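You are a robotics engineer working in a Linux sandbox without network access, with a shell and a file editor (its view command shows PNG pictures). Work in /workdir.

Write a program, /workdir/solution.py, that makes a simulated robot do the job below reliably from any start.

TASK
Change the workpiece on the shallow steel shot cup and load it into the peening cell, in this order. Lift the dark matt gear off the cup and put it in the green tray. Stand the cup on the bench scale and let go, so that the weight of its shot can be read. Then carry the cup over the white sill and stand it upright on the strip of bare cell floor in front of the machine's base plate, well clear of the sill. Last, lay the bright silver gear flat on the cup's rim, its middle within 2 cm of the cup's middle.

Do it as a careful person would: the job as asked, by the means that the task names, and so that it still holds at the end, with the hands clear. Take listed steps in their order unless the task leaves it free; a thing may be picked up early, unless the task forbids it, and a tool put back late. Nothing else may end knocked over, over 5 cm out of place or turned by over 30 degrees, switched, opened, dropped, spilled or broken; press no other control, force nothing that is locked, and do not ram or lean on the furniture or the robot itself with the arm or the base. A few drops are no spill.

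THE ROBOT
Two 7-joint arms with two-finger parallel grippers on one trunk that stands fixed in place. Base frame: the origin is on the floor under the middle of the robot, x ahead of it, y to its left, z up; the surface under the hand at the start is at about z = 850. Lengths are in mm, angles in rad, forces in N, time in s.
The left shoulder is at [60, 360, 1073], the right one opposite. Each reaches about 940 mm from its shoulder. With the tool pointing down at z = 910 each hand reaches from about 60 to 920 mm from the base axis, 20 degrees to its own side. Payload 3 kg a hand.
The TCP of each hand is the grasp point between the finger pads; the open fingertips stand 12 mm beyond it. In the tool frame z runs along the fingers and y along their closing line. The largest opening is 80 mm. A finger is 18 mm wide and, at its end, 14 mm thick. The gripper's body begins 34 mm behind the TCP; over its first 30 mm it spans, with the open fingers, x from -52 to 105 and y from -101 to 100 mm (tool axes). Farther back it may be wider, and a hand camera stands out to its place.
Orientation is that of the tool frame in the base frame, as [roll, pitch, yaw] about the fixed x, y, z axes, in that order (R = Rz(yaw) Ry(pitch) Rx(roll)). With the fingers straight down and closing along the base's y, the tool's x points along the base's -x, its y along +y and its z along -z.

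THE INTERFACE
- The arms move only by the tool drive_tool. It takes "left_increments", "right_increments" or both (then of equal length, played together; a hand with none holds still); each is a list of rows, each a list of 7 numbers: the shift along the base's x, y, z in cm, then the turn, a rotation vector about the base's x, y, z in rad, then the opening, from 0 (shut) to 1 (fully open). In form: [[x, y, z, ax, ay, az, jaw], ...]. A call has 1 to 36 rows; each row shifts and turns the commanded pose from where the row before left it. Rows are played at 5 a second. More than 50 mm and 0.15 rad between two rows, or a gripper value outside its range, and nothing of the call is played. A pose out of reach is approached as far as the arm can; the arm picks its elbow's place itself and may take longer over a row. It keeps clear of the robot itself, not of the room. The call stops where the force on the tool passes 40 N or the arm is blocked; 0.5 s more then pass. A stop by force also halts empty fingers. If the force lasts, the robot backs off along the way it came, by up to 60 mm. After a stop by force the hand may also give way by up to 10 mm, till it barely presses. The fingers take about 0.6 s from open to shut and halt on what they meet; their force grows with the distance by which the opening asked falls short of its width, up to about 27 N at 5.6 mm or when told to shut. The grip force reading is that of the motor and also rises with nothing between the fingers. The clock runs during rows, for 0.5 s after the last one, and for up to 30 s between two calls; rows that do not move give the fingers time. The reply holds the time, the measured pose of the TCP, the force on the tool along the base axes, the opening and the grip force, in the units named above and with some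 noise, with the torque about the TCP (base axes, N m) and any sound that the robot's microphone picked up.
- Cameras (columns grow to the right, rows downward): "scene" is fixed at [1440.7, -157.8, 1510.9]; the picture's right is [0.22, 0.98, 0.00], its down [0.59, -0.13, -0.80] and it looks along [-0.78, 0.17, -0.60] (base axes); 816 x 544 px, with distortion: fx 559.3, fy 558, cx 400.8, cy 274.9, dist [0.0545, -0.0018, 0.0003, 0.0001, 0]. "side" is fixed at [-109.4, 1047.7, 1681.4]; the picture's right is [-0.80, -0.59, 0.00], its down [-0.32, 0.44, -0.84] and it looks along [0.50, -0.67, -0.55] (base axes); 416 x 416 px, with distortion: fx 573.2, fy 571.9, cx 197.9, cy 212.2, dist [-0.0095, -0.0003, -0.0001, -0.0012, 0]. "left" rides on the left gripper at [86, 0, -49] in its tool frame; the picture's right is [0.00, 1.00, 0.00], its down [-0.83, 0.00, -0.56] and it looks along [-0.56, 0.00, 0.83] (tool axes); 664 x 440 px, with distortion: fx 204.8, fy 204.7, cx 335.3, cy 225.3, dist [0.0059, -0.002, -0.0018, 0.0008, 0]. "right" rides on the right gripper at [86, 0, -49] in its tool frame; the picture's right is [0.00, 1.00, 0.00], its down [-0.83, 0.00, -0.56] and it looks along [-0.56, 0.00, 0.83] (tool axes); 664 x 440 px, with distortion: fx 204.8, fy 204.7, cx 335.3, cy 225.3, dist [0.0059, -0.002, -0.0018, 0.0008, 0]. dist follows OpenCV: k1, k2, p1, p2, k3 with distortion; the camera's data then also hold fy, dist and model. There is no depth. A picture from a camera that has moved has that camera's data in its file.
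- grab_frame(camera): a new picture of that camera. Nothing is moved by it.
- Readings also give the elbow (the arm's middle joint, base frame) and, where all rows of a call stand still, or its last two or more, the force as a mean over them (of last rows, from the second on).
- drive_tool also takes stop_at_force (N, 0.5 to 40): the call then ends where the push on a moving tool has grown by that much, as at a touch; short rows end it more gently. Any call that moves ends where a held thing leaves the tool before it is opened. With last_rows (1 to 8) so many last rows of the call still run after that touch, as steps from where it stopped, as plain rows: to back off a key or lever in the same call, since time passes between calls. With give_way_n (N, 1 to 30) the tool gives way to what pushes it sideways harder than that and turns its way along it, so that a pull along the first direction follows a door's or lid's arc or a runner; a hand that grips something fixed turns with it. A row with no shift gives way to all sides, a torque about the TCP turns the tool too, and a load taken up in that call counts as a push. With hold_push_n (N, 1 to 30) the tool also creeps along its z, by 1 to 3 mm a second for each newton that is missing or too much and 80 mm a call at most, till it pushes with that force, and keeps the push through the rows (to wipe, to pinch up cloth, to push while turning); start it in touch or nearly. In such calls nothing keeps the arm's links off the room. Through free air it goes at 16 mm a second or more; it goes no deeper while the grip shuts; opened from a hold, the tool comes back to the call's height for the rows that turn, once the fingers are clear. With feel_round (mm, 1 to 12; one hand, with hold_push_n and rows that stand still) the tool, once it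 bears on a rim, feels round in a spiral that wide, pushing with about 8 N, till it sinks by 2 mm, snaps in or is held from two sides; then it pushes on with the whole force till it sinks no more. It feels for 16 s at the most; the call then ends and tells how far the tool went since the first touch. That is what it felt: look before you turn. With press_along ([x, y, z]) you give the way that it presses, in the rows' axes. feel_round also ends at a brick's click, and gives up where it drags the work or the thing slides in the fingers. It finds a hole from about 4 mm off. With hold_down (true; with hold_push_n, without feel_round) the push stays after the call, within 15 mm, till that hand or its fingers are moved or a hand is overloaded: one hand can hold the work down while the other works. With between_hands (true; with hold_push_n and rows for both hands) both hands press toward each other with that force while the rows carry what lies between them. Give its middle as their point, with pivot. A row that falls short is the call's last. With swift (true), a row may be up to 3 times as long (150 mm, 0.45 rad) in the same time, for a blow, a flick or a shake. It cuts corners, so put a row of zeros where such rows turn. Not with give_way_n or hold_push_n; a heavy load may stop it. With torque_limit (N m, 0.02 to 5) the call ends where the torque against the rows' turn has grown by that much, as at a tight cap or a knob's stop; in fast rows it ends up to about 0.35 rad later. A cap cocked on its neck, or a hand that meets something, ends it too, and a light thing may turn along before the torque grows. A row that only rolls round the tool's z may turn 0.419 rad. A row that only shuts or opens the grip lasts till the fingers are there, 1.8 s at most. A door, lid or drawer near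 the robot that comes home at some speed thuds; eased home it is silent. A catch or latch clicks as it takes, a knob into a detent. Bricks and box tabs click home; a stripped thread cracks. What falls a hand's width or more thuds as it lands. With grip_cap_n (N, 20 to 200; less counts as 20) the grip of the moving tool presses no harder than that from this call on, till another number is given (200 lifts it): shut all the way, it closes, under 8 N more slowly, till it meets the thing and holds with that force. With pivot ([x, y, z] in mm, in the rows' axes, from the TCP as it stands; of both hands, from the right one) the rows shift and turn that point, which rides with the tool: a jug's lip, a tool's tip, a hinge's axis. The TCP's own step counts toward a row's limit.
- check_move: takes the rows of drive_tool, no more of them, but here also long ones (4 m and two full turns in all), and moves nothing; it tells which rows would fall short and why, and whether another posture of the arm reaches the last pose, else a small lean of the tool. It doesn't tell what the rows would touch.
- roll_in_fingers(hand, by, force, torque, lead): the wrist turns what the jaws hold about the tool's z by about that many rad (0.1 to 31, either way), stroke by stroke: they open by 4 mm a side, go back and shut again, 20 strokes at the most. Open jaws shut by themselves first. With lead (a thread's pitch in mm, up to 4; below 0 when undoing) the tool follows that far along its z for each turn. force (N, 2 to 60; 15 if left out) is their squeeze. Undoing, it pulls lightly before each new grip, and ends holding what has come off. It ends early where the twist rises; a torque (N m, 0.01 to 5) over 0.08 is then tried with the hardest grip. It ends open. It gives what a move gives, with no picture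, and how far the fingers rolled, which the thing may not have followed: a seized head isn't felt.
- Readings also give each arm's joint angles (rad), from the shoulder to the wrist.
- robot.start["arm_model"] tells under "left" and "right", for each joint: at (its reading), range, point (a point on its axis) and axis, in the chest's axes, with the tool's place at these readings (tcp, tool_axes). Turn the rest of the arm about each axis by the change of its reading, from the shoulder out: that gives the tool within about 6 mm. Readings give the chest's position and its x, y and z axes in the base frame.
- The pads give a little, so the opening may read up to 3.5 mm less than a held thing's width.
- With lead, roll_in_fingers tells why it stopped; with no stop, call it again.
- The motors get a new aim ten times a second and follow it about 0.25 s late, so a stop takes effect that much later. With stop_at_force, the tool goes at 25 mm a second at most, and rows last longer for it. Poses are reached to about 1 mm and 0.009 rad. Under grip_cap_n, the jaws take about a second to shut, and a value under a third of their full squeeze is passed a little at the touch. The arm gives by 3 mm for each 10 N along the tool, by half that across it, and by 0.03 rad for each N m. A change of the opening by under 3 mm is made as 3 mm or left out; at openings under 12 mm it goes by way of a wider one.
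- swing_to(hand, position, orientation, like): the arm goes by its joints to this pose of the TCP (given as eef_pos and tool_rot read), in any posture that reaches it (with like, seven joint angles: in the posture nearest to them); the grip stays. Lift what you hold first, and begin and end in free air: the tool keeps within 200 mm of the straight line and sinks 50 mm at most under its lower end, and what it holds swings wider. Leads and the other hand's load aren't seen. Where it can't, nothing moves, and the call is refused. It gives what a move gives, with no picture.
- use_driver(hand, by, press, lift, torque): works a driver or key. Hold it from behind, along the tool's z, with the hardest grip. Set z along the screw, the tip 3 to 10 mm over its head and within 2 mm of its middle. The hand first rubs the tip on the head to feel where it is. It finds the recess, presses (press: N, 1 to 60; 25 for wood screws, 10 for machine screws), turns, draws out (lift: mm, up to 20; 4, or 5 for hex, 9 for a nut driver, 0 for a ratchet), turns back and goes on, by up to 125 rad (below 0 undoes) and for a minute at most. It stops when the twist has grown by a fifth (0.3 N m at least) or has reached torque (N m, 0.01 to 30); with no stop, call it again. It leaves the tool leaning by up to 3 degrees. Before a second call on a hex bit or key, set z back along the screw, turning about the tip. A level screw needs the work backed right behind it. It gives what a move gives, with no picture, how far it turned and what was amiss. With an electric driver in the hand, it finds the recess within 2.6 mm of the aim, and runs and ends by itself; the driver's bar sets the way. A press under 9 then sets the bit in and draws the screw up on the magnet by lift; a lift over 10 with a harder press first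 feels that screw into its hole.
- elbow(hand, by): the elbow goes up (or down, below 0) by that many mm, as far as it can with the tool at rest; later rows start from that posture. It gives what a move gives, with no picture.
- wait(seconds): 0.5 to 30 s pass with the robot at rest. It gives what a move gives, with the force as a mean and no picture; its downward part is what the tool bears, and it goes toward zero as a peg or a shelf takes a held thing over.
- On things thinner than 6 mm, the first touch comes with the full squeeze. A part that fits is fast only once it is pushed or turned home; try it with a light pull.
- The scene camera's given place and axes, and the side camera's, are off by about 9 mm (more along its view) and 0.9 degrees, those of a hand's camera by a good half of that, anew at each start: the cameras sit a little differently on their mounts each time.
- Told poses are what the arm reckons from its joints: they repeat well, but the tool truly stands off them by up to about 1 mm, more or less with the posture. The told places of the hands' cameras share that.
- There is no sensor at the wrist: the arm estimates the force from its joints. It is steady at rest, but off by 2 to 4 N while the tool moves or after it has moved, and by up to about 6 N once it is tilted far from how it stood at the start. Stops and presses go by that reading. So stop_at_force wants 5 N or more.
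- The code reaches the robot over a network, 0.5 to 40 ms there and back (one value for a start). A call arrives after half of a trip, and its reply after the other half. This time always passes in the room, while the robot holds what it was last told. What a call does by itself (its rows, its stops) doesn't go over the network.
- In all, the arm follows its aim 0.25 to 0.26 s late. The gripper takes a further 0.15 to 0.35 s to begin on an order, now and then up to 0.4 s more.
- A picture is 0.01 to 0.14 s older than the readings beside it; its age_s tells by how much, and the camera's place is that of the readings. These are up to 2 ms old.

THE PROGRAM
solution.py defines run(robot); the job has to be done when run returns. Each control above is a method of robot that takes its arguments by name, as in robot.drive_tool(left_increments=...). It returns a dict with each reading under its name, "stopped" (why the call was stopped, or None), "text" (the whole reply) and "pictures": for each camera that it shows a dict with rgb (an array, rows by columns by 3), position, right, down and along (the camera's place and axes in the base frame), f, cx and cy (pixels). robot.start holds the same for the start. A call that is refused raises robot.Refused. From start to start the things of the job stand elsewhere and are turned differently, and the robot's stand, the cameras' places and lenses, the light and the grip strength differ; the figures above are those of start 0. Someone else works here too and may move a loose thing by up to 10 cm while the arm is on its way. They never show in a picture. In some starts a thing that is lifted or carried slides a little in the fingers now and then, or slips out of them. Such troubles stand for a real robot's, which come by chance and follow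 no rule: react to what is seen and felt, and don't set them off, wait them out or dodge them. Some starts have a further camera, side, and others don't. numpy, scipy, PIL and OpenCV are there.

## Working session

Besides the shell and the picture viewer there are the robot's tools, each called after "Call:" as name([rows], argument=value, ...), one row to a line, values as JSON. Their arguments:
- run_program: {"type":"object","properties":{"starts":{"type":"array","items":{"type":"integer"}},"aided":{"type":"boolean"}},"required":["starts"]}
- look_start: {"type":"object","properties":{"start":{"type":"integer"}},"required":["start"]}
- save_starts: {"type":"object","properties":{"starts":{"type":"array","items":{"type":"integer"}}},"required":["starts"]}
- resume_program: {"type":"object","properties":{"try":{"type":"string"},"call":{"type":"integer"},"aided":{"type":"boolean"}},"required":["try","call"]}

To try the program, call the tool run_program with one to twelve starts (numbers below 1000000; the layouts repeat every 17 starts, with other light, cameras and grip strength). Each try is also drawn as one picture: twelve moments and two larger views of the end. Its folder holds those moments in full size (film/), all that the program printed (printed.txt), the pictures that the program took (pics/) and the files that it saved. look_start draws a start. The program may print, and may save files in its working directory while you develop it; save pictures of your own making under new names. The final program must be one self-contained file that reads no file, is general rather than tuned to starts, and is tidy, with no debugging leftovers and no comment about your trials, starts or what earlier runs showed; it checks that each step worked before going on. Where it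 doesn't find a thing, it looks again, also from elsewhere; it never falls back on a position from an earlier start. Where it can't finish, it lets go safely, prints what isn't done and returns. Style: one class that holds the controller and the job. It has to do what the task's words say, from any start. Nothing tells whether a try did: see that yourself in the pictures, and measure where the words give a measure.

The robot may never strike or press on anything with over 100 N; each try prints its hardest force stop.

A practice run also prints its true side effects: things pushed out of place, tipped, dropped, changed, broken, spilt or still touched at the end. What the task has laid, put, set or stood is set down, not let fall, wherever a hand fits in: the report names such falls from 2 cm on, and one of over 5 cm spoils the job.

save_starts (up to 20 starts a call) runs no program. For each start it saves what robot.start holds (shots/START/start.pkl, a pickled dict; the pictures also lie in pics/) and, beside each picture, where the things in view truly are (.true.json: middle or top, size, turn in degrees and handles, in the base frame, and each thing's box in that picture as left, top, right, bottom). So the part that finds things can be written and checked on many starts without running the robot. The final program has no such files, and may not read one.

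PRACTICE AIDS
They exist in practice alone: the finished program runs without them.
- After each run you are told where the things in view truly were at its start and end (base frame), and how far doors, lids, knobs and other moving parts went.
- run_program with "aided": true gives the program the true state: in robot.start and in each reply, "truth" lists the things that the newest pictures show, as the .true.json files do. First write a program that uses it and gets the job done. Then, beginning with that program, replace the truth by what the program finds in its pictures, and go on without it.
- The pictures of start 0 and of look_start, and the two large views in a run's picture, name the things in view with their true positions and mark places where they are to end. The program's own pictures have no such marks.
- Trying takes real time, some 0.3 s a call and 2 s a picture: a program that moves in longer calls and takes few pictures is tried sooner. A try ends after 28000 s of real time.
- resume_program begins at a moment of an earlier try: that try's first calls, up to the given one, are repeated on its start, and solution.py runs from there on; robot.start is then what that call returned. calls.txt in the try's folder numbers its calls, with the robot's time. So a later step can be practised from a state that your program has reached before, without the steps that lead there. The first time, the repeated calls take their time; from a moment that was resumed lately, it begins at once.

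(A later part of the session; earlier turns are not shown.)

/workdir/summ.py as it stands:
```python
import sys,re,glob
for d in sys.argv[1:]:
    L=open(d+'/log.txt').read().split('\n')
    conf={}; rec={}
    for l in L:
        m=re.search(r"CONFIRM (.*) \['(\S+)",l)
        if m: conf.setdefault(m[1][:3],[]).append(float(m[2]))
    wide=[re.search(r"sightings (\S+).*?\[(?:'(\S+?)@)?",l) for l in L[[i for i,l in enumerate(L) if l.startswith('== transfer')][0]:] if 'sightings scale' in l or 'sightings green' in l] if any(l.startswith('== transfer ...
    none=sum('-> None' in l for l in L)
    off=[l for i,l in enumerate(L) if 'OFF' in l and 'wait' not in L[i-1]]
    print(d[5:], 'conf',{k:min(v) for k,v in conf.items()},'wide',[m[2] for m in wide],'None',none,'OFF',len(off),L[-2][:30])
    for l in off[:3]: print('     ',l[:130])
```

Call:
run_program(starts=[68,65,100,101,102,103,104,105,106,107])

```text
start 68: the program ran to its end; ended at 231 s after 152 calls; force stops 0; side effects: none; picture: runs/010_start68/film.png
truly, at the start (base frame, mm): matt gear middle [500.0, 39.0, 869.0], turned -90.0 degrees; finished parts tray top [625.0, -164.0, 853.0], turned -84.0 degrees; shot cup middle [500.0, 39.0, 857.0], turned -90.0 degrees; bench scale middle [384.0, 222.0, 859.0], turned -171.0 degrees; cell floor top [878.0, 30.0, 850.0], turned -90.0 degrees; bright gear middle [512.0, -30.0, 855.0], turned -26.0 degrees; finished parts tray middle [625.0, -164.0, 861.0], turned -84.0 degrees; bearing ring middle [588.0, 188.0, 860.0], turned -81.0 degrees; bearing ring middle [587.0, 265.0, 860.0], turned -90.0 degrees; bearing ring middle [588.0, 116.0, 860.0], turned -72.0 degrees; raw parts tray middle [615.0, 179.0, 861.0], turned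 -90.0 degrees; bench scale tare button middle [316.0, 298.0, 869.0], slid to -0.0 (shut 0.0, open 2.0); pressure knob middle [605.0, 500.0, 993.0], turned to 240.0 degrees (shut 0.0, open 320.0); nail brush middle [600.0, 399.0, 867.0], turned -10.0 degrees; air valve lever middle [605.0, 587.0, 977.0], turned to 90.0 degrees (shut 0.0, open 90.0)
truly, at the end (base frame, mm): matt gear middle [629.0, -166.0, 859.0], turned -148.0 degrees; finished parts tray top [625.0, -164.0, 853.0], turned -84.0 degrees; shot cup middle [862.0, -235.0, 857.0], turned -16.0 degrees; bench scale middle [384.0, 222.0, 859.0], turned -171.0 degrees; cell floor top [878.0, 30.0, 850.0], turned -90.0 degrees; bright gear middle [863.0, -236.0, 869.0], turned -39.0 degrees; air valve lever middle [605.0, 587.0, 977.0], turned to 90.0 degrees (shut 0.0, open 90.0); pressure gauge needle middle [570.0, 498.0, 960.0], turned to 162.0 degrees (shut 0.0, open 270.0); pressure knob middle [605.0, 500.0, 993.0], turned to 240.0 degrees (shut 0.0, open 320.0); test disc middle [617.0, -685.0, 856.0], turned -93.0 degrees; bench scale tare button middle [316.0, 298.0, 869.0], slid to -0.0 (shut 0.0, open 2.0)
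truly, parts that move: bench scale tare button slides from 0 (shut) to 2 (open) mm: -0 at the start, -0 to -0 on the way, -0 at the end; pressure knob turns from 0 (shut) to 320 (open) degrees: 240 at the start, 240 to 240 on the way, 240 at the end; air valve lever turns from 0 (shut) to 90 (open) degrees: 90 at the start, 90 to 90 on the way, 90 at the end; pressure gauge needle turns from 0 (shut) to 270 (open) degrees: 162 at the start, 162 to 162 on the way, 162 at the end; near chamber shell slides from 44 (shut) to 0 (open) mm: 0 at the start, 0 to 0 on the way, 0 at the end; spindle chuck turns from 0 (shut) to 360 (open) degrees: 0 at the start, 0 to 0 on the way, 0 at the end; start button slides from 0 (shut) to 4 (open) mm: -0 at the start, -0 to -0 on the way, -0 at the end; main switch turns from 0 (shut) to 90 (open) degrees: 90 at the start, 90 to 90 on the way, 90 at the end
Trying again: the cup slipped out of the fingers.
Trying again: the cup slipped out of the fingers.
The job is done.

start 65: the program ran to its end; ended at 184 s after 122 calls; force stops 0; side effects: none; picture: runs/010_start65/film.png
truly, at the start (base frame, mm): matt gear middle [500.0, -189.0, 869.0], turned -90.0 degrees; finished parts tray top [611.0, -387.0, 853.0], turned 82.0 degrees; shot cup middle [500.0, -189.0, 857.0], turned -90.0 degrees; bench scale middle [402.0, 146.0, 859.0], turned 156.0 degrees; cell floor top [878.0, -20.0, 850.0], turned -90.0 degrees; bright gear middle [479.0, -462.0, 855.0], turned 121.0 degrees; bearing ring middle [587.0, 37.0, 860.0], turned -90.0 degrees; bearing ring middle [588.0, -40.0, 860.0], turned -81.0 degrees; raw parts tray middle [615.0, -49.0, 861.0], turned -90.0 degrees; nail brush middle [600.0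, 171.0, 867.0], turned -10.0 degrees; bearing ring middle [588.0, -112.0, 860.0], turned -72.0 degrees; finished parts tray middle [611.0, -387.0, 861.0], turned 82.0 degrees; bench scale tare button middle [387.0, 247.0, 869.0], slid to -0.0 (shut 0.0, open 2.0)
truly, at the end (base frame, mm): matt gear middle [611.0, -387.0, 859.0], turned 0.0 degrees; finished parts tray top [611.0, -387.0, 853.0], turned 82.0 degrees; shot cup middle [841.0, -286.0, 857.0], turned -84.0 degrees; bench scale middle [402.0, 146.0, 859.0], turned 156.0 degrees; cell floor top [878.0, -20.0, 850.0], turned -90.0 degrees; bright gear middle [841.0, -285.0, 869.0], turned 125.0 degrees; air valve lever middle [605.0, 537.0, 977.0], turned to 90.0 degrees (shut 0.0, open 90.0); pressure gauge needle middle [570.0, 448.0, 960.0], turned to 162.0 degrees (shut 0.0, open 270.0); pressure knob middle [605.0, 450.0, 993.0], turned to 240.0 degrees (shut 0.0, open 320.0); test disc middle [617.0, -735.0, 856.0], turned -93.0 degrees
truly, parts that move: bench scale tare button slides from 0 (shut) to 2 (open) mm: -0 at the start, -0 to -0 on the way, -0 at the end; pressure knob turns from 0 (shut) to 320 (open) degrees: 240 at the start, 240 to 240 on the way, 240 at the end; pressure gauge needle turns from 0 (shut) to 270 (open) degrees: 162 at the start, 162 to 162 on the way, 162 at the end; air valve lever turns from 0 (shut) to 90 (open) degrees: 90 at the start, 90 to 90 on the way, 90 at the end; main switch turns from 0 (shut) to 90 (open) degrees: 90 at the start, 90 to 90 on the way, 90 at the end; spindle chuck turns from 0 (shut) to 360 (open) degrees: 0 at the start, 0 to 0 on the way, 0 at the end; near chamber shell slides from 44 (shut) to 0 (open) mm: 0 at the start, 0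 to 0 on the way, 0 at the end; time dial turns from 0 (shut) to 135 (open) degrees: 45 at the start, 45 to 45 on the way, 45 at the end
Trying again: the bright gear seems to have been moved.
The job is done.

start 100: the program ran to its end; ended at 216 s after 136 calls; force stops 0; side effects: none; picture: runs/010_start100/film.png
truly, at the start (base frame, mm): matt gear middle [550.0, 7.0, 869.0], turned -90.0 degrees; finished parts tray top [621.0, -185.0, 853.0], turned 173.0 degrees; shot cup middle [550.0, 7.0, 857.0], turned -90.0 degrees; bench scale middle [449.0, 224.0, 859.0], turned 156.0 degrees; cell floor top [928.0, 180.0, 850.0], turned -90.0 degrees; bright gear middle [376.0, -201.0, 855.0], turned -83.0 degrees; bench scale tare button middle [434.0, 325.0, 869.0], slid to -0.0 (shut 0.0, open 2.0); bearing ring middle [637.0, 233.0, 860.0], turned -90.0 degrees; nail brush middle [650.0, 367.0, 867.0], turned -10.0 degrees; bearing ring middle [638.0, 156.0, 860.0], turned -81.0 degrees; finished parts tray middle [621.0, -185.0, 861.0], turned 173.0 degrees; raw parts tray middle [665.0, 147.0, 861.0], turned -90.0 degrees; bearing ring middle [638.0, 84.0, 860.0], turned -72.0 degrees; pressure knob middle [655.0, 650.0, 993.0], turned to 240.0 degrees (shut 0.0, open 320.0)
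truly, at the end (base frame, mm): matt gear middle [626.0, -187.0, 859.0], turned -100.0 degrees; finished parts tray top [621.0, -185.0, 853.0], turned 173.0 degrees; shot cup middle [916.0, 318.0, 857.0], turned 135.0 degrees; bench scale middle [449.0, 224.0, 859.0], turned 156.0 degrees; cell floor top [928.0, 180.0, 850.0], turned -90.0 degrees; bright gear middle [915.0, 318.0, 869.0], turned -108.0 degrees; pressure knob middle [655.0, 650.0, 993.0], turned to 240.0 degrees (shut 0.0, open 320.0); air valve lever middle [655.0, 737.0, 977.0], turned to 90.0 degrees (shut 0.0, open 90.0); bench scale tare button middle [434.0, 325.0, 869.0], slid to -0.0 (shut 0.0, open 2.0)
truly, parts that move: bench scale tare button slides from 0 (shut) to 2 (open) mm: -0 at the start, -0 to -0 on the way, -0 at the end; pressure knob turns from 0 (shut) to 320 (open) degrees: 240 at the start, 240 to 240 on the way, 240 at the end; air valve lever turns from 0 (shut) to 90 (open) degrees: 90 at the start, 90 to 90 on the way, 90 at the end; pressure gauge needle turns from 0 (shut) to 270 (open) degrees: 162 at the start, 162 to 162 on the way, 162 at the end; start button slides from 0 (shut) to 4 (open) mm: -0 at the start, -0 to -0 on the way, -0 at the end; near chamber shell slides from 44 (shut) to 0 (open) mm: 0 at the start, 0 to 0 on the way, 0 at the end; far chamber shell slides from 44 (shut) to 0 (open) mm: 0 at the start, 0 to 0 on the way, 0 at the end; spindle chuck turns from 0 (shut) to 360 (open) degrees: 0 at the start, 0 to 0 on the way, 0 at the end
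The job is done.

start 101: the program ran to its end; ended at 186 s after 122 calls; force stops 0; side effects: none; picture: runs/010_start101/film.png
truly, at the start (base frame, mm): matt gear middle [500.0, -43.0, 869.0], turned -90.0 degrees; finished parts tray top [539.0, -301.0, 853.0], turned 139.0 degrees; shot cup middle [500.0, -43.0, 857.0], turned -90.0 degrees; bench scale middle [412.0, 348.0, 859.0], turned 154.0 degrees; cell floor top [878.0, -70.0, 850.0], turned -90.0 degrees; bright gear middle [371.0, 67.0, 855.0], turned 145.0 degrees; pressure knob middle [605.0, 400.0, 993.0], turned to 240.0 degrees (shut 0.0, open 320.0); nail brush middle [600.0, 316.0, 867.0], turned -10.0 degrees; bearing ring middle [587.0, 183.0, 860.0], turned -90.0 degrees; finished parts tray middle [539.0, -301.0, 861.0], turned 139.0 degrees; air valve lever middle [605.0, 487.0, 977.0], turned to 90.0 degrees (shut 0.0, open 90.0); bearing ring middle [588.0, 106.0, 860.0], turned -81.0 degrees; raw parts tray middle [615.0, 97.0, 861.0], turned -90.0 degrees; bearing ring middle [588.0, 34.0, 860.0], turned -72.0 degrees; bench scale tare button middle [400.0, 449.0, 869.0], slid to -0.0 (shut 0.0, open 2.0)
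truly, at the end (base frame, mm): matt gear middle [540.0, -301.0, 859.0], turned -57.0 degrees; finished parts tray top [539.0, -301.0, 853.0], turned 139.0 degrees; shot cup middle [870.0, -348.0, 857.0], turned -98.0 degrees; bench scale middle [412.0, 348.0, 859.0], turned 154.0 degrees; cell floor top [878.0, -70.0, 850.0], turned -90.0 degrees; bright gear middle [871.0, -349.0, 869.0], turned 148.0 degrees; bench scale tare button middle [400.0, 449.0, 869.0], slid to -0.0 (shut 0.0, open 2.0); air valve lever middle [605.0, 487.0, 977.0], turned to 90.0 degrees (shut 0.0, open 90.0); pressure knob middle [605.0, 400.0, 993.0], turned to 240.0 degrees (shut 0.0, open 320.0)
truly, parts that move: pressure knob turns from 0 (shut) to 320 (open) degrees: 240 at the start, 240 to 240 on the way, 240 at the end; air valve lever turns from 0 (shut) to 90 (open) degrees: 90 at the start, 90 to 90 on the way, 90 at the end; bench scale tare button slides from 0 (shut) to 2 (open) mm: -0 at the start, -0 to -0 on the way, -0 at the end; pressure gauge needle turns from 0 (shut) to 270 (open) degrees: 162 at the start, 162 to 162 on the way, 162 at the end; spindle chuck turns from 0 (shut) to 360 (open) degrees: 0 at the start, 0 to 0 on the way, 0 at the end; near chamber shell slides from 44 (shut) to 0 (open) mm: 0 at the start, 0 to 0 on the way, 0 at the end
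Trying again: the bright gear slipped out of the fingers.
The job is done.

start 102: the program ran to its end; ended at 187 s after 122 calls; force stops 0; side effects: none; picture: runs/010_start102/film.png
truly, at the start (base frame, mm): matt gear middle [500.0, 39.0, 869.0], turned -90.0 degrees; finished parts tray top [625.0, -164.0, 853.0], turned -84.0 degrees; shot cup middle [500.0, 39.0, 857.0], turned -90.0 degrees; bench scale middle [384.0, 222.0, 859.0], turned -171.0 degrees; cell floor top [878.0, 30.0, 850.0], turned -90.0 degrees; bright gear middle [512.0, -30.0, 855.0], turned -26.0 degrees; finished parts tray middle [625.0, -164.0, 861.0], turned -84.0 degrees; pressure knob middle [605.0, 500.0, 993.0], turned to 240.0 degrees (shut 0.0, open 320.0); pressure gauge needle middle [570.0, 498.0, 960.0], turned to 162.0 degrees (shut 0.0, open 270.0); bearing ring middle [587.0, 265.0, 860.0], turned -90.0 degrees; bearing ring middle [588.0, 188.0, 860.0], turned -81.0 degrees; nail brush middle [600.0, 399.0, 867.0], turned -10.0 degrees; raw parts tray middle [615.0, 179.0, 861.0], turned -90.0 degrees; bearing ring middle [588.0, 116.0, 860.0], turned -72.0 degrees; bench scale tare button middle [316.0, 298.0, 869.0], slid to -0.0 (shut 0.0, open 2.0); air valve lever middle [605.0, 587.0, 977.0], turned to 90.0 degrees (shut 0.0, open 90.0)
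truly, at the end (base frame, mm): matt gear middle [627.0, -168.0, 859.0], turned -110.0 degrees; finished parts tray top [625.0, -164.0, 853.0], turned -84.0 degrees; shot cup middle [843.0, -236.0, 857.0], turned 14.0 degrees; bench scale middle [384.0, 222.0, 859.0], turned -171.0 degrees; cell floor top [878.0, 30.0, 850.0], turned -90.0 degrees; bright gear middle [843.0, -237.0, 869.0], turned -24.0 degrees; air valve lever middle [605.0, 587.0, 977.0], turned to 90.0 degrees (shut 0.0, open 90.0); pressure gauge needle middle [570.0, 498.0, 960.0], turned to 162.0 degrees (shut 0.0, open 270.0); pressure knob middle [605.0, 500.0, 993.0], turned to 240.0 degrees (shut 0.0, open 320.0); test disc middle [617.0, -685.0, 856.0], turned -93.0 degrees; bench scale tare button middle [316.0, 298.0, 869.0], slid to -0.0 (shut 0.0, open 2.0)
truly, parts that move: pressure knob turns from 0 (shut) to 320 (open) degrees: 240 at the start, 240 to 240 on the way, 240 at the end; pressure gauge needle turns from 0 (shut) to 270 (open) degrees: 162 at the start, 162 to 162 on the way, 162 at the end; bench scale tare button slides from 0 (shut) to 2 (open) mm: -0 at the start, -0 to -0 on the way, -0 at the end; air valve lever turns from 0 (shut) to 90 (open) degrees: 90 at the start, 90 to 90 on the way, 90 at the end; near chamber shell slides from 44 (shut) to 0 (open) mm: 0 at the start, 0 to 0 on the way, 0 at the end; spindle chuck turns from 0 (shut) to 360 (open) degrees: 0 at the start, 0 to 0 on the way, 0 at the end; main switch turns from 0 (shut) to 90 (open) degrees: 90 at the start, 90 to 90 on the way, 90 at the end
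The job is done.

start 103: the program ran to its end; ended at 185 s after 125 calls; force stops 0; side effects: none; picture: runs/010_start103/film.png
truly, at the start (base frame, mm): matt gear middle [450.0, -32.0, 869.0], turned -90.0 degrees; finished parts tray top [379.0, -175.0, 853.0], turned -155.0 degrees; shot cup middle [450.0, -32.0, 857.0], turned -90.0 degrees; bench scale middle [359.0, 134.0, 859.0], turned -162.0 degrees; cell floor top [828.0, -20.0, 850.0], turned -90.0 degrees; bright gear middle [291.0, -323.0, 855.0], turned 136.0 degrees; bearing ring middle [538.0, 117.0, 860.0], turned -81.0 degrees; raw parts tray middle [565.0, 108.0, 861.0], turned -90.0 degrees; bearing ring middle [538.0, 45.0, 860.0], turned -72.0 degrees; bearing ring middle [537.0, 194.0, 860.0], turned -90.0 degrees; finished parts tray middle [379.0, -175.0, 861.0], turned -155.0 degrees; nail brush middle [550.0, 328.0, 867.0], turned -10.0 degrees; pressure knob middle [555.0, 450.0, 993.0], turned to 240.0 degrees (shut 0.0, open 320.0); bench scale tare button middle [280.0, 198.0, 869.0], slid to -0.0 (shut 0.0, open 2.0); air valve lever middle [555.0, 537.0, 977.0], turned to 90.0 degrees (shut 0.0, open 90.0)
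truly, at the end (base frame, mm): matt gear middle [378.0, -174.0, 859.0], turned -70.0 degrees; finished parts tray top [379.0, -175.0, 853.0], turned -155.0 degrees; shot cup middle [810.0, -274.0, 857.0], turned 1.0 degrees; bench scale middle [359.0, 134.0, 859.0], turned -162.0 degrees; cell floor top [828.0, -20.0, 850.0], turned -90.0 degrees; bright gear middle [810.0, -272.0, 869.0], turned -94.0 degrees; air valve lever middle [555.0, 537.0, 977.0], turned to 90.0 degrees (shut 0.0, open 90.0); pressure knob middle [555.0, 450.0, 993.0], turned to 240.0 degrees (shut 0.0, open 320.0); test disc middle [567.0, -735.0, 856.0], turned -93.0 degrees; test disc middle [603.0, -686.0, 856.0], turned -105.0 degrees; test disc tray middle [585.0, -760.0, 859.0], turned -90.0 degrees; test disc middle [567.0, -833.0, 856.0], turned -69.0 degrees; test disc middle [603.0, -784.0, 856.0], turned -81.0 degrees
truly, parts that move: pressure knob turns from 0 (shut) to 320 (open) degrees: 240 at the start, 240 to 240 on the way, 240 at the end; bench scale tare button slides from 0 (shut) to 2 (open) mm: -0 at the start, -0 to -0 on the way, -0 at the end; air valve lever turns from 0 (shut) to 90 (open) degrees: 90 at the start, 90 to 90 on the way, 90 at the end; pressure gauge needle turns from 0 (shut) to 270 (open) degrees: 162 at the start, 162 to 162 on the way, 162 at the end; spindle chuck turns from 0 (shut) to 360 (open) degrees: 0 at the start, 0 to 0 on the way, 0 at the end; near chamber shell slides from 44 (shut) to 0 (open) mm: 0 at the start, 0 to 0 on the way, 0 at the end
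Trying again: the cup slipped out of the fingers.
The job is done.

start 104: the program ran to its end; ended at 164 s after 110 calls; force stops 0; side effects: none; picture: runs/010_start104/film.png
truly, at the start (base frame, mm): matt gear middle [500.0, -112.0, 869.0], turned -90.0 degrees; finished parts tray top [525.0, -331.0, 853.0], turned -13.0 degrees; shot cup middle [500.0, -112.0, 857.0], turned -90.0 degrees; bench scale middle [397.0, 102.0, 859.0], turned 165.0 degrees; cell floor top [878.0, 30.0, 850.0], turned -90.0 degrees; bright gear middle [477.0, -210.0, 855.0], turned 180.0 degrees; bearing ring middle [587.0, 114.0, 860.0], turned -90.0 degrees; nail brush middle [600.0, 248.0, 867.0], turned -10.0 degrees; finished parts tray middle [525.0, -331.0, 861.0], turned -13.0 degrees; bearing ring middle [588.0, 37.0, 860.0], turned -81.0 degrees; raw parts tray middle [615.0, 28.0, 861.0], turned -90.0 degrees; bearing ring middle [588.0, -35.0, 860.0], turned -72.0 degrees; bench scale tare button middle [366.0, 199.0, 869.0], slid to -0.0 (shut 0.0, open 2.0); pressure knob middle [605.0, 500.0, 993.0], turned to 240.0 degrees (shut 0.0, open 320.0); pressure gauge needle middle [570.0, 498.0, 960.0], turned to 162.0 degrees (shut 0.0, open 270.0); air valve lever middle [605.0, 587.0, 977.0], turned to 90.0 degrees (shut 0.0, open 90.0)
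truly, at the end (base frame, mm): matt gear middle [525.0, -333.0, 859.0], turned -133.0 degrees; finished parts tray top [525.0, -331.0, 853.0], turned -13.0 degrees; shot cup middle [854.0, -237.0, 857.0], turned 15.0 degrees; bench scale middle [397.0, 102.0, 859.0], turned 165.0 degrees; cell floor top [878.0, 30.0, 850.0], turned -90.0 degrees; bright gear middle [853.0, -238.0, 869.0], turned -98.0 degrees; air valve lever middle [605.0, 587.0, 977.0], turned to 90.0 degrees (shut 0.0, open 90.0); pressure gauge needle middle [570.0, 498.0, 960.0], turned to 162.0 degrees (shut 0.0, open 270.0); pressure knob middle [605.0, 500.0, 993.0], turned to 240.0 degrees (shut 0.0, open 320.0); test disc middle [617.0, -685.0, 856.0], turned -93.0 degrees
truly, parts that move: bench scale tare button slides from 0 (shut) to 2 (open) mm: -0 at the start, -0 to -0 on the way, -0 at the end; pressure knob turns from 0 (shut) to 320 (open) degrees: 240 at the start, 240 to 240 on the way, 240 at the end; pressure gauge needle turns from 0 (shut) to 270 (open) degrees: 162 at the start, 162 to 162 on the way, 162 at the end; air valve lever turns from 0 (shut) to 90 (open) degrees: 90 at the start, 90 to 90 on the way, 90 at the end; spindle chuck turns from 0 (shut) to 360 (open) degrees: 0 at the start, 0 to 0 on the way, 0 at the end; main switch turns from 0 (shut) to 90 (open) degrees: 90 at the start, 90 to 90 on the way, 90 at the end; near chamber shell slides from 44 (shut) to 0 (open) mm: 0 at the start, 0 to 0 on the way, 0 at the end
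The job is done.

start 105: the program ran to its end; ended at 214 s after 143 calls; force stops 0; side effects: none; picture: runs/010_start105/film.png
truly, at the start (base frame, mm): matt gear middle [500.0, -204.0, 869.0], turned -90.0 degrees; finished parts tray top [515.0, -469.0, 853.0], turned 156.0 degrees; shot cup middle [500.0, -204.0, 857.0], turned -90.0 degrees; bench scale middle [401.0, 149.0, 859.0], turned 115.0 degrees; cell floor top [878.0, 30.0, 850.0], turned -90.0 degrees; bright gear middle [338.0, -292.0, 855.0], turned 85.0 degrees; bearing ring middle [587.0, 22.0, 860.0], turned -90.0 degrees; finished parts tray middle [515.0, -469.0, 861.0], turned 156.0 degrees; bench scale tare button middle [455.0, 235.0, 869.0], slid to -0.0 (shut 0.0, open 2.0); bearing ring middle [588.0, -55.0, 860.0], turned -81.0 degrees; nail brush middle [600.0, 156.0, 867.0], turned -10.0 degrees; raw parts tray middle [615.0, -64.0, 861.0], turned -90.0 degrees; bearing ring middle [588.0, -127.0, 860.0], turned -72.0 degrees; test disc middle [653.0, -636.0, 856.0], turned -105.0 degrees; test disc middle [617.0, -685.0, 856.0], turned -93.0 degrees; test disc tray middle [635.0, -710.0, 859.0], turned -90.0 degrees
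truly, at the end (base frame, mm): matt gear middle [517.0, -470.0, 859.0], turned -85.0 degrees; finished parts tray top [515.0, -469.0, 853.0], turned 156.0 degrees; shot cup middle [859.0, -243.0, 857.0], turned 34.0 degrees; bench scale middle [401.0, 149.0, 859.0], turned 115.0 degrees; cell floor top [878.0, 30.0, 850.0], turned -90.0 degrees; bright gear middle [858.0, -244.0, 869.0], turned -149.0 degrees; air valve lever middle [605.0, 587.0, 977.0], turned to 90.0 degrees (shut 0.0, open 90.0); pressure knob middle [605.0, 500.0, 993.0], turned to 240.0 degrees (shut 0.0, open 320.0); finished parts tray middle [515.0, -469.0, 861.0], turned 156.0 degrees; test disc middle [617.0, -685.0, 856.0], turned -93.0 degrees
truly, parts that move: bench scale tare button slides from 0 (shut) to 2 (open) mm: -0 at the start, -0 to -0 on the way, -0 at the end; pressure knob turns from 0 (shut) to 320 (open) degrees: 240 at the start, 240 to 240 on the way, 240 at the end; pressure gauge needle turns from 0 (shut) to 270 (open) degrees: 162 at the start, 162 to 162 on the way, 162 at the end; air valve lever turns from 0 (shut) to 90 (open) degrees: 90 at the start, 90 to 90 on the way, 90 at the end; start button slides from 0 (shut) to 4 (open) mm: -0 at the start, -0 to -0 on the way, -0 at the end; stop button slides from 0 (shut) to 4 (open) mm: -0 at the start, -0 to -0 on the way, -0 at the end; main switch turns from 0 (shut) to 90 (open) degrees: 90 at the start, 90 to 90 on the way, 90 at the end; spindle chuck turns from 0 (shut) to 360 (open) degrees: 0 at the start, 0 to 0 on the way, 0 at the end
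Trying again: the matt gear slipped out of the fingers.
Trying again: the cup slipped out of the fingers.
Trying again: the cup slipped out of the fingers.
The job is done.

start 106: the program ran to its end; ended at 169 s after 114 calls; force stops 0; side effects: none; picture: runs/010_start106/film.png
truly, at the start (base frame, mm): matt gear middle [450.0, -289.0, 869.0], turned -90.0 degrees; finished parts tray top [468.0, -485.0, 853.0], turned -173.0 degrees; shot cup middle [450.0, -289.0, 857.0], turned -90.0 degrees; bench scale middle [368.0, -120.0, 859.0], turned -98.0 degrees; cell floor top [828.0, -20.0, 850.0], turned -90.0 degrees; bright gear middle [444.0, -598.0, 855.0], turned -66.0 degrees; finished parts tray middle [468.0, -485.0, 861.0], turned -173.0 degrees; bearing ring middle [537.0, -63.0, 860.0], turned -90.0 degrees; nail brush middle [550.0, 71.0, 867.0], turned -10.0 degrees; bearing ring middle [538.0, -140.0, 860.0], turned -81.0 degrees; raw parts tray middle [565.0, -149.0, 861.0], turned -90.0 degrees; bearing ring middle [538.0, -212.0, 860.0], turned -72.0 degrees; bench scale tare button middle [275.0, -162.0, 869.0], slid to -0.0 (shut 0.0, open 2.0); test disc middle [603.0, -686.0, 856.0], turned -105.0 degrees; test disc middle [567.0, -735.0, 856.0], turned -93.0 degrees; test disc tray middle [585.0, -760.0, 859.0], turned -90.0 degrees
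truly, at the end (base frame, mm): matt gear middle [468.0, -488.0, 859.0], turned -89.0 degrees; finished parts tray top [468.0, -485.0, 853.0], turned -173.0 degrees; shot cup middle [813.0, -288.0, 857.0], turned 0.0 degrees; bench scale middle [368.0, -120.0, 859.0], turned -98.0 degrees; cell floor top [828.0, -20.0, 850.0], turned -90.0 degrees; bright gear middle [811.0, -288.0, 869.0], turned -71.0 degrees; air valve lever middle [555.0, 537.0, 977.0], turned to 90.0 degrees (shut 0.0, open 90.0); pressure knob middle [555.0, 450.0, 993.0], turned to 240.0 degrees (shut 0.0, open 320.0); finished parts tray middle [468.0, -485.0, 861.0], turned -173.0 degrees; test disc middle [567.0, -735.0, 856.0], turned -93.0 degrees; test disc middle [603.0, -686.0, 856.0], turned -105.0 degrees; test disc tray middle [585.0, -760.0, 859.0], turned -90.0 degrees; test disc middle [567.0, -833.0, 856.0], turned -69.0 degrees; test disc middle [603.0, -784.0, 856.0], turned -81.0 degrees
truly, parts that move: bench scale tare button slides from 0 (shut) to 2 (open) mm: -0 at the start, -0 to -0 on the way, -0 at the end; pressure knob turns from 0 (shut) to 320 (open) degrees: 240 at the start, 240 to 240 on the way, 240 at the end; air valve lever turns from 0 (shut) to 90 (open) degrees: 90 at the start, 90 to 90 on the way, 90 at the end; pressure gauge needle turns from 0 (shut) to 270 (open) degrees: 162 at the start, 162 to 162 on the way, 162 at the end; main switch turns from 0 (shut) to 90 (open) degrees: 90 at the start, 90 to 90 on the way, 90 at the end; time dial turns from 0 (shut) to 135 (open) degrees: 45 at the start, 45 to 45 on the way, 45 at the end; amplitude dial turns from 0 (shut) to 90 (open) degrees: 90 at the start, 90 to 90 on the way, 90 at the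 end; spindle chuck turns from 0 (shut) to 360 (open) degrees: 0 at the start, 0 to 0 on the way, 0 at the end
The job is done.

start 107: the program ran to its end; ended at 175 s after 112 calls; force stops 0; side effects: none; picture: runs/010_start107/film.png
truly, at the start (base frame, mm): matt gear middle [398.0, 10.0, 869.0], turned -90.0 degrees; finished parts tray top [460.0, -161.0, 853.0], turned 68.0 degrees; shot cup middle [398.0, 10.0, 857.0], turned -90.0 degrees; bench scale middle [328.0, 207.0, 859.0], turned 8.0 degrees; cell floor top [828.0, 80.0, 850.0], turned -90.0 degrees; bright gear middle [306.0, -205.0, 855.0], turned 27.0 degrees; bearing ring middle [485.0, 236.0, 860.0], turned -90.0 degrees; raw parts tray middle [513.0, 150.0, 861.0], turned -90.0 degrees; bearing ring middle [486.0, 159.0, 860.0], turned -81.0 degrees; finished parts tray middle [460.0, -161.0, 861.0], turned 68.0 degrees; nail brush middle [498.0, 370.0, 867.0], turned -10.0 degrees; bearing ring middle [486.0, 87.0, 860.0], turned -72.0 degrees; pressure knob middle [555.0, 550.0, 993.0], turned to 240.0 degrees (shut 0.0, open 320.0); bench scale tare button middle [394.0, 129.0, 869.0], slid to -0.0 (shut 0.0, open 2.0); pressure gauge needle middle [520.0, 548.0, 960.0], turned to 162.0 degrees (shut 0.0, open 270.0); near chamber shell middle [1009.0, 205.0, 937.0], slid to 0.0 (shut 44.0, open 0.0)
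truly, at the end (base frame, mm): matt gear middle [459.0, -163.0, 859.0], turned -83.0 degrees; finished parts tray top [460.0, -161.0, 853.0], turned 68.0 degrees; shot cup middle [819.0, -183.0, 857.0], turned -72.0 degrees; bench scale middle [328.0, 207.0, 859.0], turned 8.0 degrees; cell floor top [828.0, 80.0, 850.0], turned -90.0 degrees; bright gear middle [820.0, -185.0, 869.0], turned 117.0 degrees; pressure gauge needle middle [520.0, 548.0, 960.0], turned to 162.0 degrees (shut 0.0, open 270.0); air valve lever middle [555.0, 637.0, 977.0], turned to 90.0 degrees (shut 0.0, open 90.0); pressure knob middle [555.0, 550.0, 993.0], turned to 240.0 degrees (shut 0.0, open 320.0); test disc middle [567.0, -635.0, 856.0], turned -93.0 degrees; test disc middle [567.0, -733.0, 856.0], turned -69.0 degrees; test disc tray middle [585.0, -660.0, 859.0], turned -90.0 degrees; test disc middle [603.0, -684.0, 856.0], turned -81.0 degrees; test disc middle [603.0, -586.0, 856.0], turned -105.0 degrees; nail brush middle [498.0, 370.0, 867.0], turned -10.0 degrees
truly, parts that move: pressure knob turns from 0 (shut) to 320 (open) degrees: 240 at the start, 240 to 240 on the way, 240 at the end; bench scale tare button slides from 0 (shut) to 2 (open) mm: -0 at the start, -0 to -0 on the way, -0 at the end; pressure gauge needle turns from 0 (shut) to 270 (open) degrees: 162 at the start, 162 to 162 on the way, 162 at the end; near chamber shell slides from 44 (shut) to 0 (open) mm: 0 at the start, 0 to 0 on the way, 0 at the end; air valve lever turns from 0 (shut) to 90 (open) degrees: 90 at the start, 90 to 90 on the way, 90 at the end; spindle chuck turns from 0 (shut) to 360 (open) degrees: 0 at the start, 0 to 0 on the way, 0 at the end; main switch turns from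 0 (shut) to 90 (open) degrees: 90 at the start, 90 to 90 on the way, 90 at the end
The job is done.
```

```bash
cd /workdir && ls && wc -l core.py && cat build.sh && python3 summ.py runs/010_* | head -80
```

```text
aided1.py
build.sh
core.py
devtail.py
droptail.py
e1.py
e2.py
e3.py
e4.py
e5.py
e6.py
ed.py
geo.py
lg.py
mont.py
o1.py
o2.py
o3.py
o4.py
o5.py
off.py
pics
runs
shots
solution.py
start0
summ.py
t1.py
t2.py
t3.py
t4.py
t5.py
t6.py
t7.py
t8.py
v
vis.py
1020 core.py
#!/bin/bash
cd /workdir
if [ "$1" = final ]; then cp core.py solution.py; else cat core.py devtail.py > solution.py; fi
python3 -m pyflakes core.py 2>/dev/null; python3 -c "import solution" && wc -l solution.py
010_start100 conf {'mat': 0.63, 'gre': 0.93, 'cup': 0.67, 'sca': 0.72, 'bri': 0.79} wide ['0.94', '0.93', '0.75', '0.75'] None 0 OFF 0 END clock 215.5 cpu 20
010_start101 conf {'mat': 0.65, 'gre': 0.93, 'cup': 0.72, 'sca': 0.63, 'bri': 0.77} wide ['0.93', '0.93', '0.70', '0.66'] None 0 OFF 3 END clock 186.2 cpu 11
         OFF right [-11.45 -23.41  -0.7   -0.    -0.  ] stretch 731 [0.808, 0.932, 0.632, 0.817, -0.496, 1.511, -2.442]
         OFF right [-11.75 -23.21  -0.2   -0.    -0.  ] stretch 731 [0.808, 0.932, 0.632, 0.819, -0.496, 1.51, -2.442]
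         OFF right [-1.01 -2.34  0.4  -0.   -0.  ] stretch 392 [0.171, 0.045, 0.857, 2.468, -0.326, 0.562, -1.946]
010_start102 conf {'mat': 0.65, 'gre': 0.94, 'cup': 0.48, 'sca': 0.53, 'bri': 0.8} wide ['0.94', '0.95', '0.70', '0.70'] None 0 OFF 0 END clock 186.6 cpu 20
010_start103 conf {'mat': 0.71, 'gre': 0.94, 'cup': 0.63, 'sca': 0.62, 'bri': 0.54} wide ['0.95', '0.94', '0.77', '0.74', '0.76'] None 0 OFF 1 END clock 185.3 cpu 14
         OFF right [-1.1   2.3   0.5  -0.   -0.01] stretch 325 [-0.227, -1.108, 0.304, 2.677, 0.271, 1.548, -0.093]
010_start104 conf {'mat': 0.68, 'gre': 0.94, 'cup': 0.68, 'sca': 0.51, 'bri': 0.73} wide ['0.93', '0.93', '0.75', '0.75'] None 0 OFF 0 END clock 164.2 cpu 12
010_start105 conf {'mat': 0.58, 'gre': 0.92, 'cup': 0.66, 'sca': 0.64, 'bri': 0.76} wide ['0.95', '0.94', '0.94', '0.74', '0.75'] None 0 OFF 0 END clock 214.4 cpu 13
010_start106 conf {'mat': 0.69, 'gre': 0.94, 'cup': 0.63, 'sca': 0.71, 'bri': 0.76} wide ['0.94', '0.95', '0.77', '0.75'] None 0 OFF 0 END clock 169.3 cpu 11
010_start107 conf {'mat': 0.63, 'gre': 0.93, 'cup': 0.75, 'sca': 0.63, 'bri': 0.64} wide ['0.94', '0.93', '0.62', '0.66'] None 0 OFF 0 END clock 174.5 cpu 12
010_start65 conf {'mat': 0.67, 'gre': 0.91, 'cup': 0.71, 'sca': 0.64, 'bri': 0.07} wide ['0.93', '0.94', '0.77', '0.76'] None 0 OFF 0 END clock 184.1 cpu 12
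010_start68 conf {'mat': 0.69, 'gre': 0.92, 'cup': 0.64, 'sca': 0.63, 'bri': 0.74} wide ['0.95', '0.94', '0.71', '0.74', '0.69', '0.75'] None 0 OFF 0 END clock 231.0 cpu 26
```

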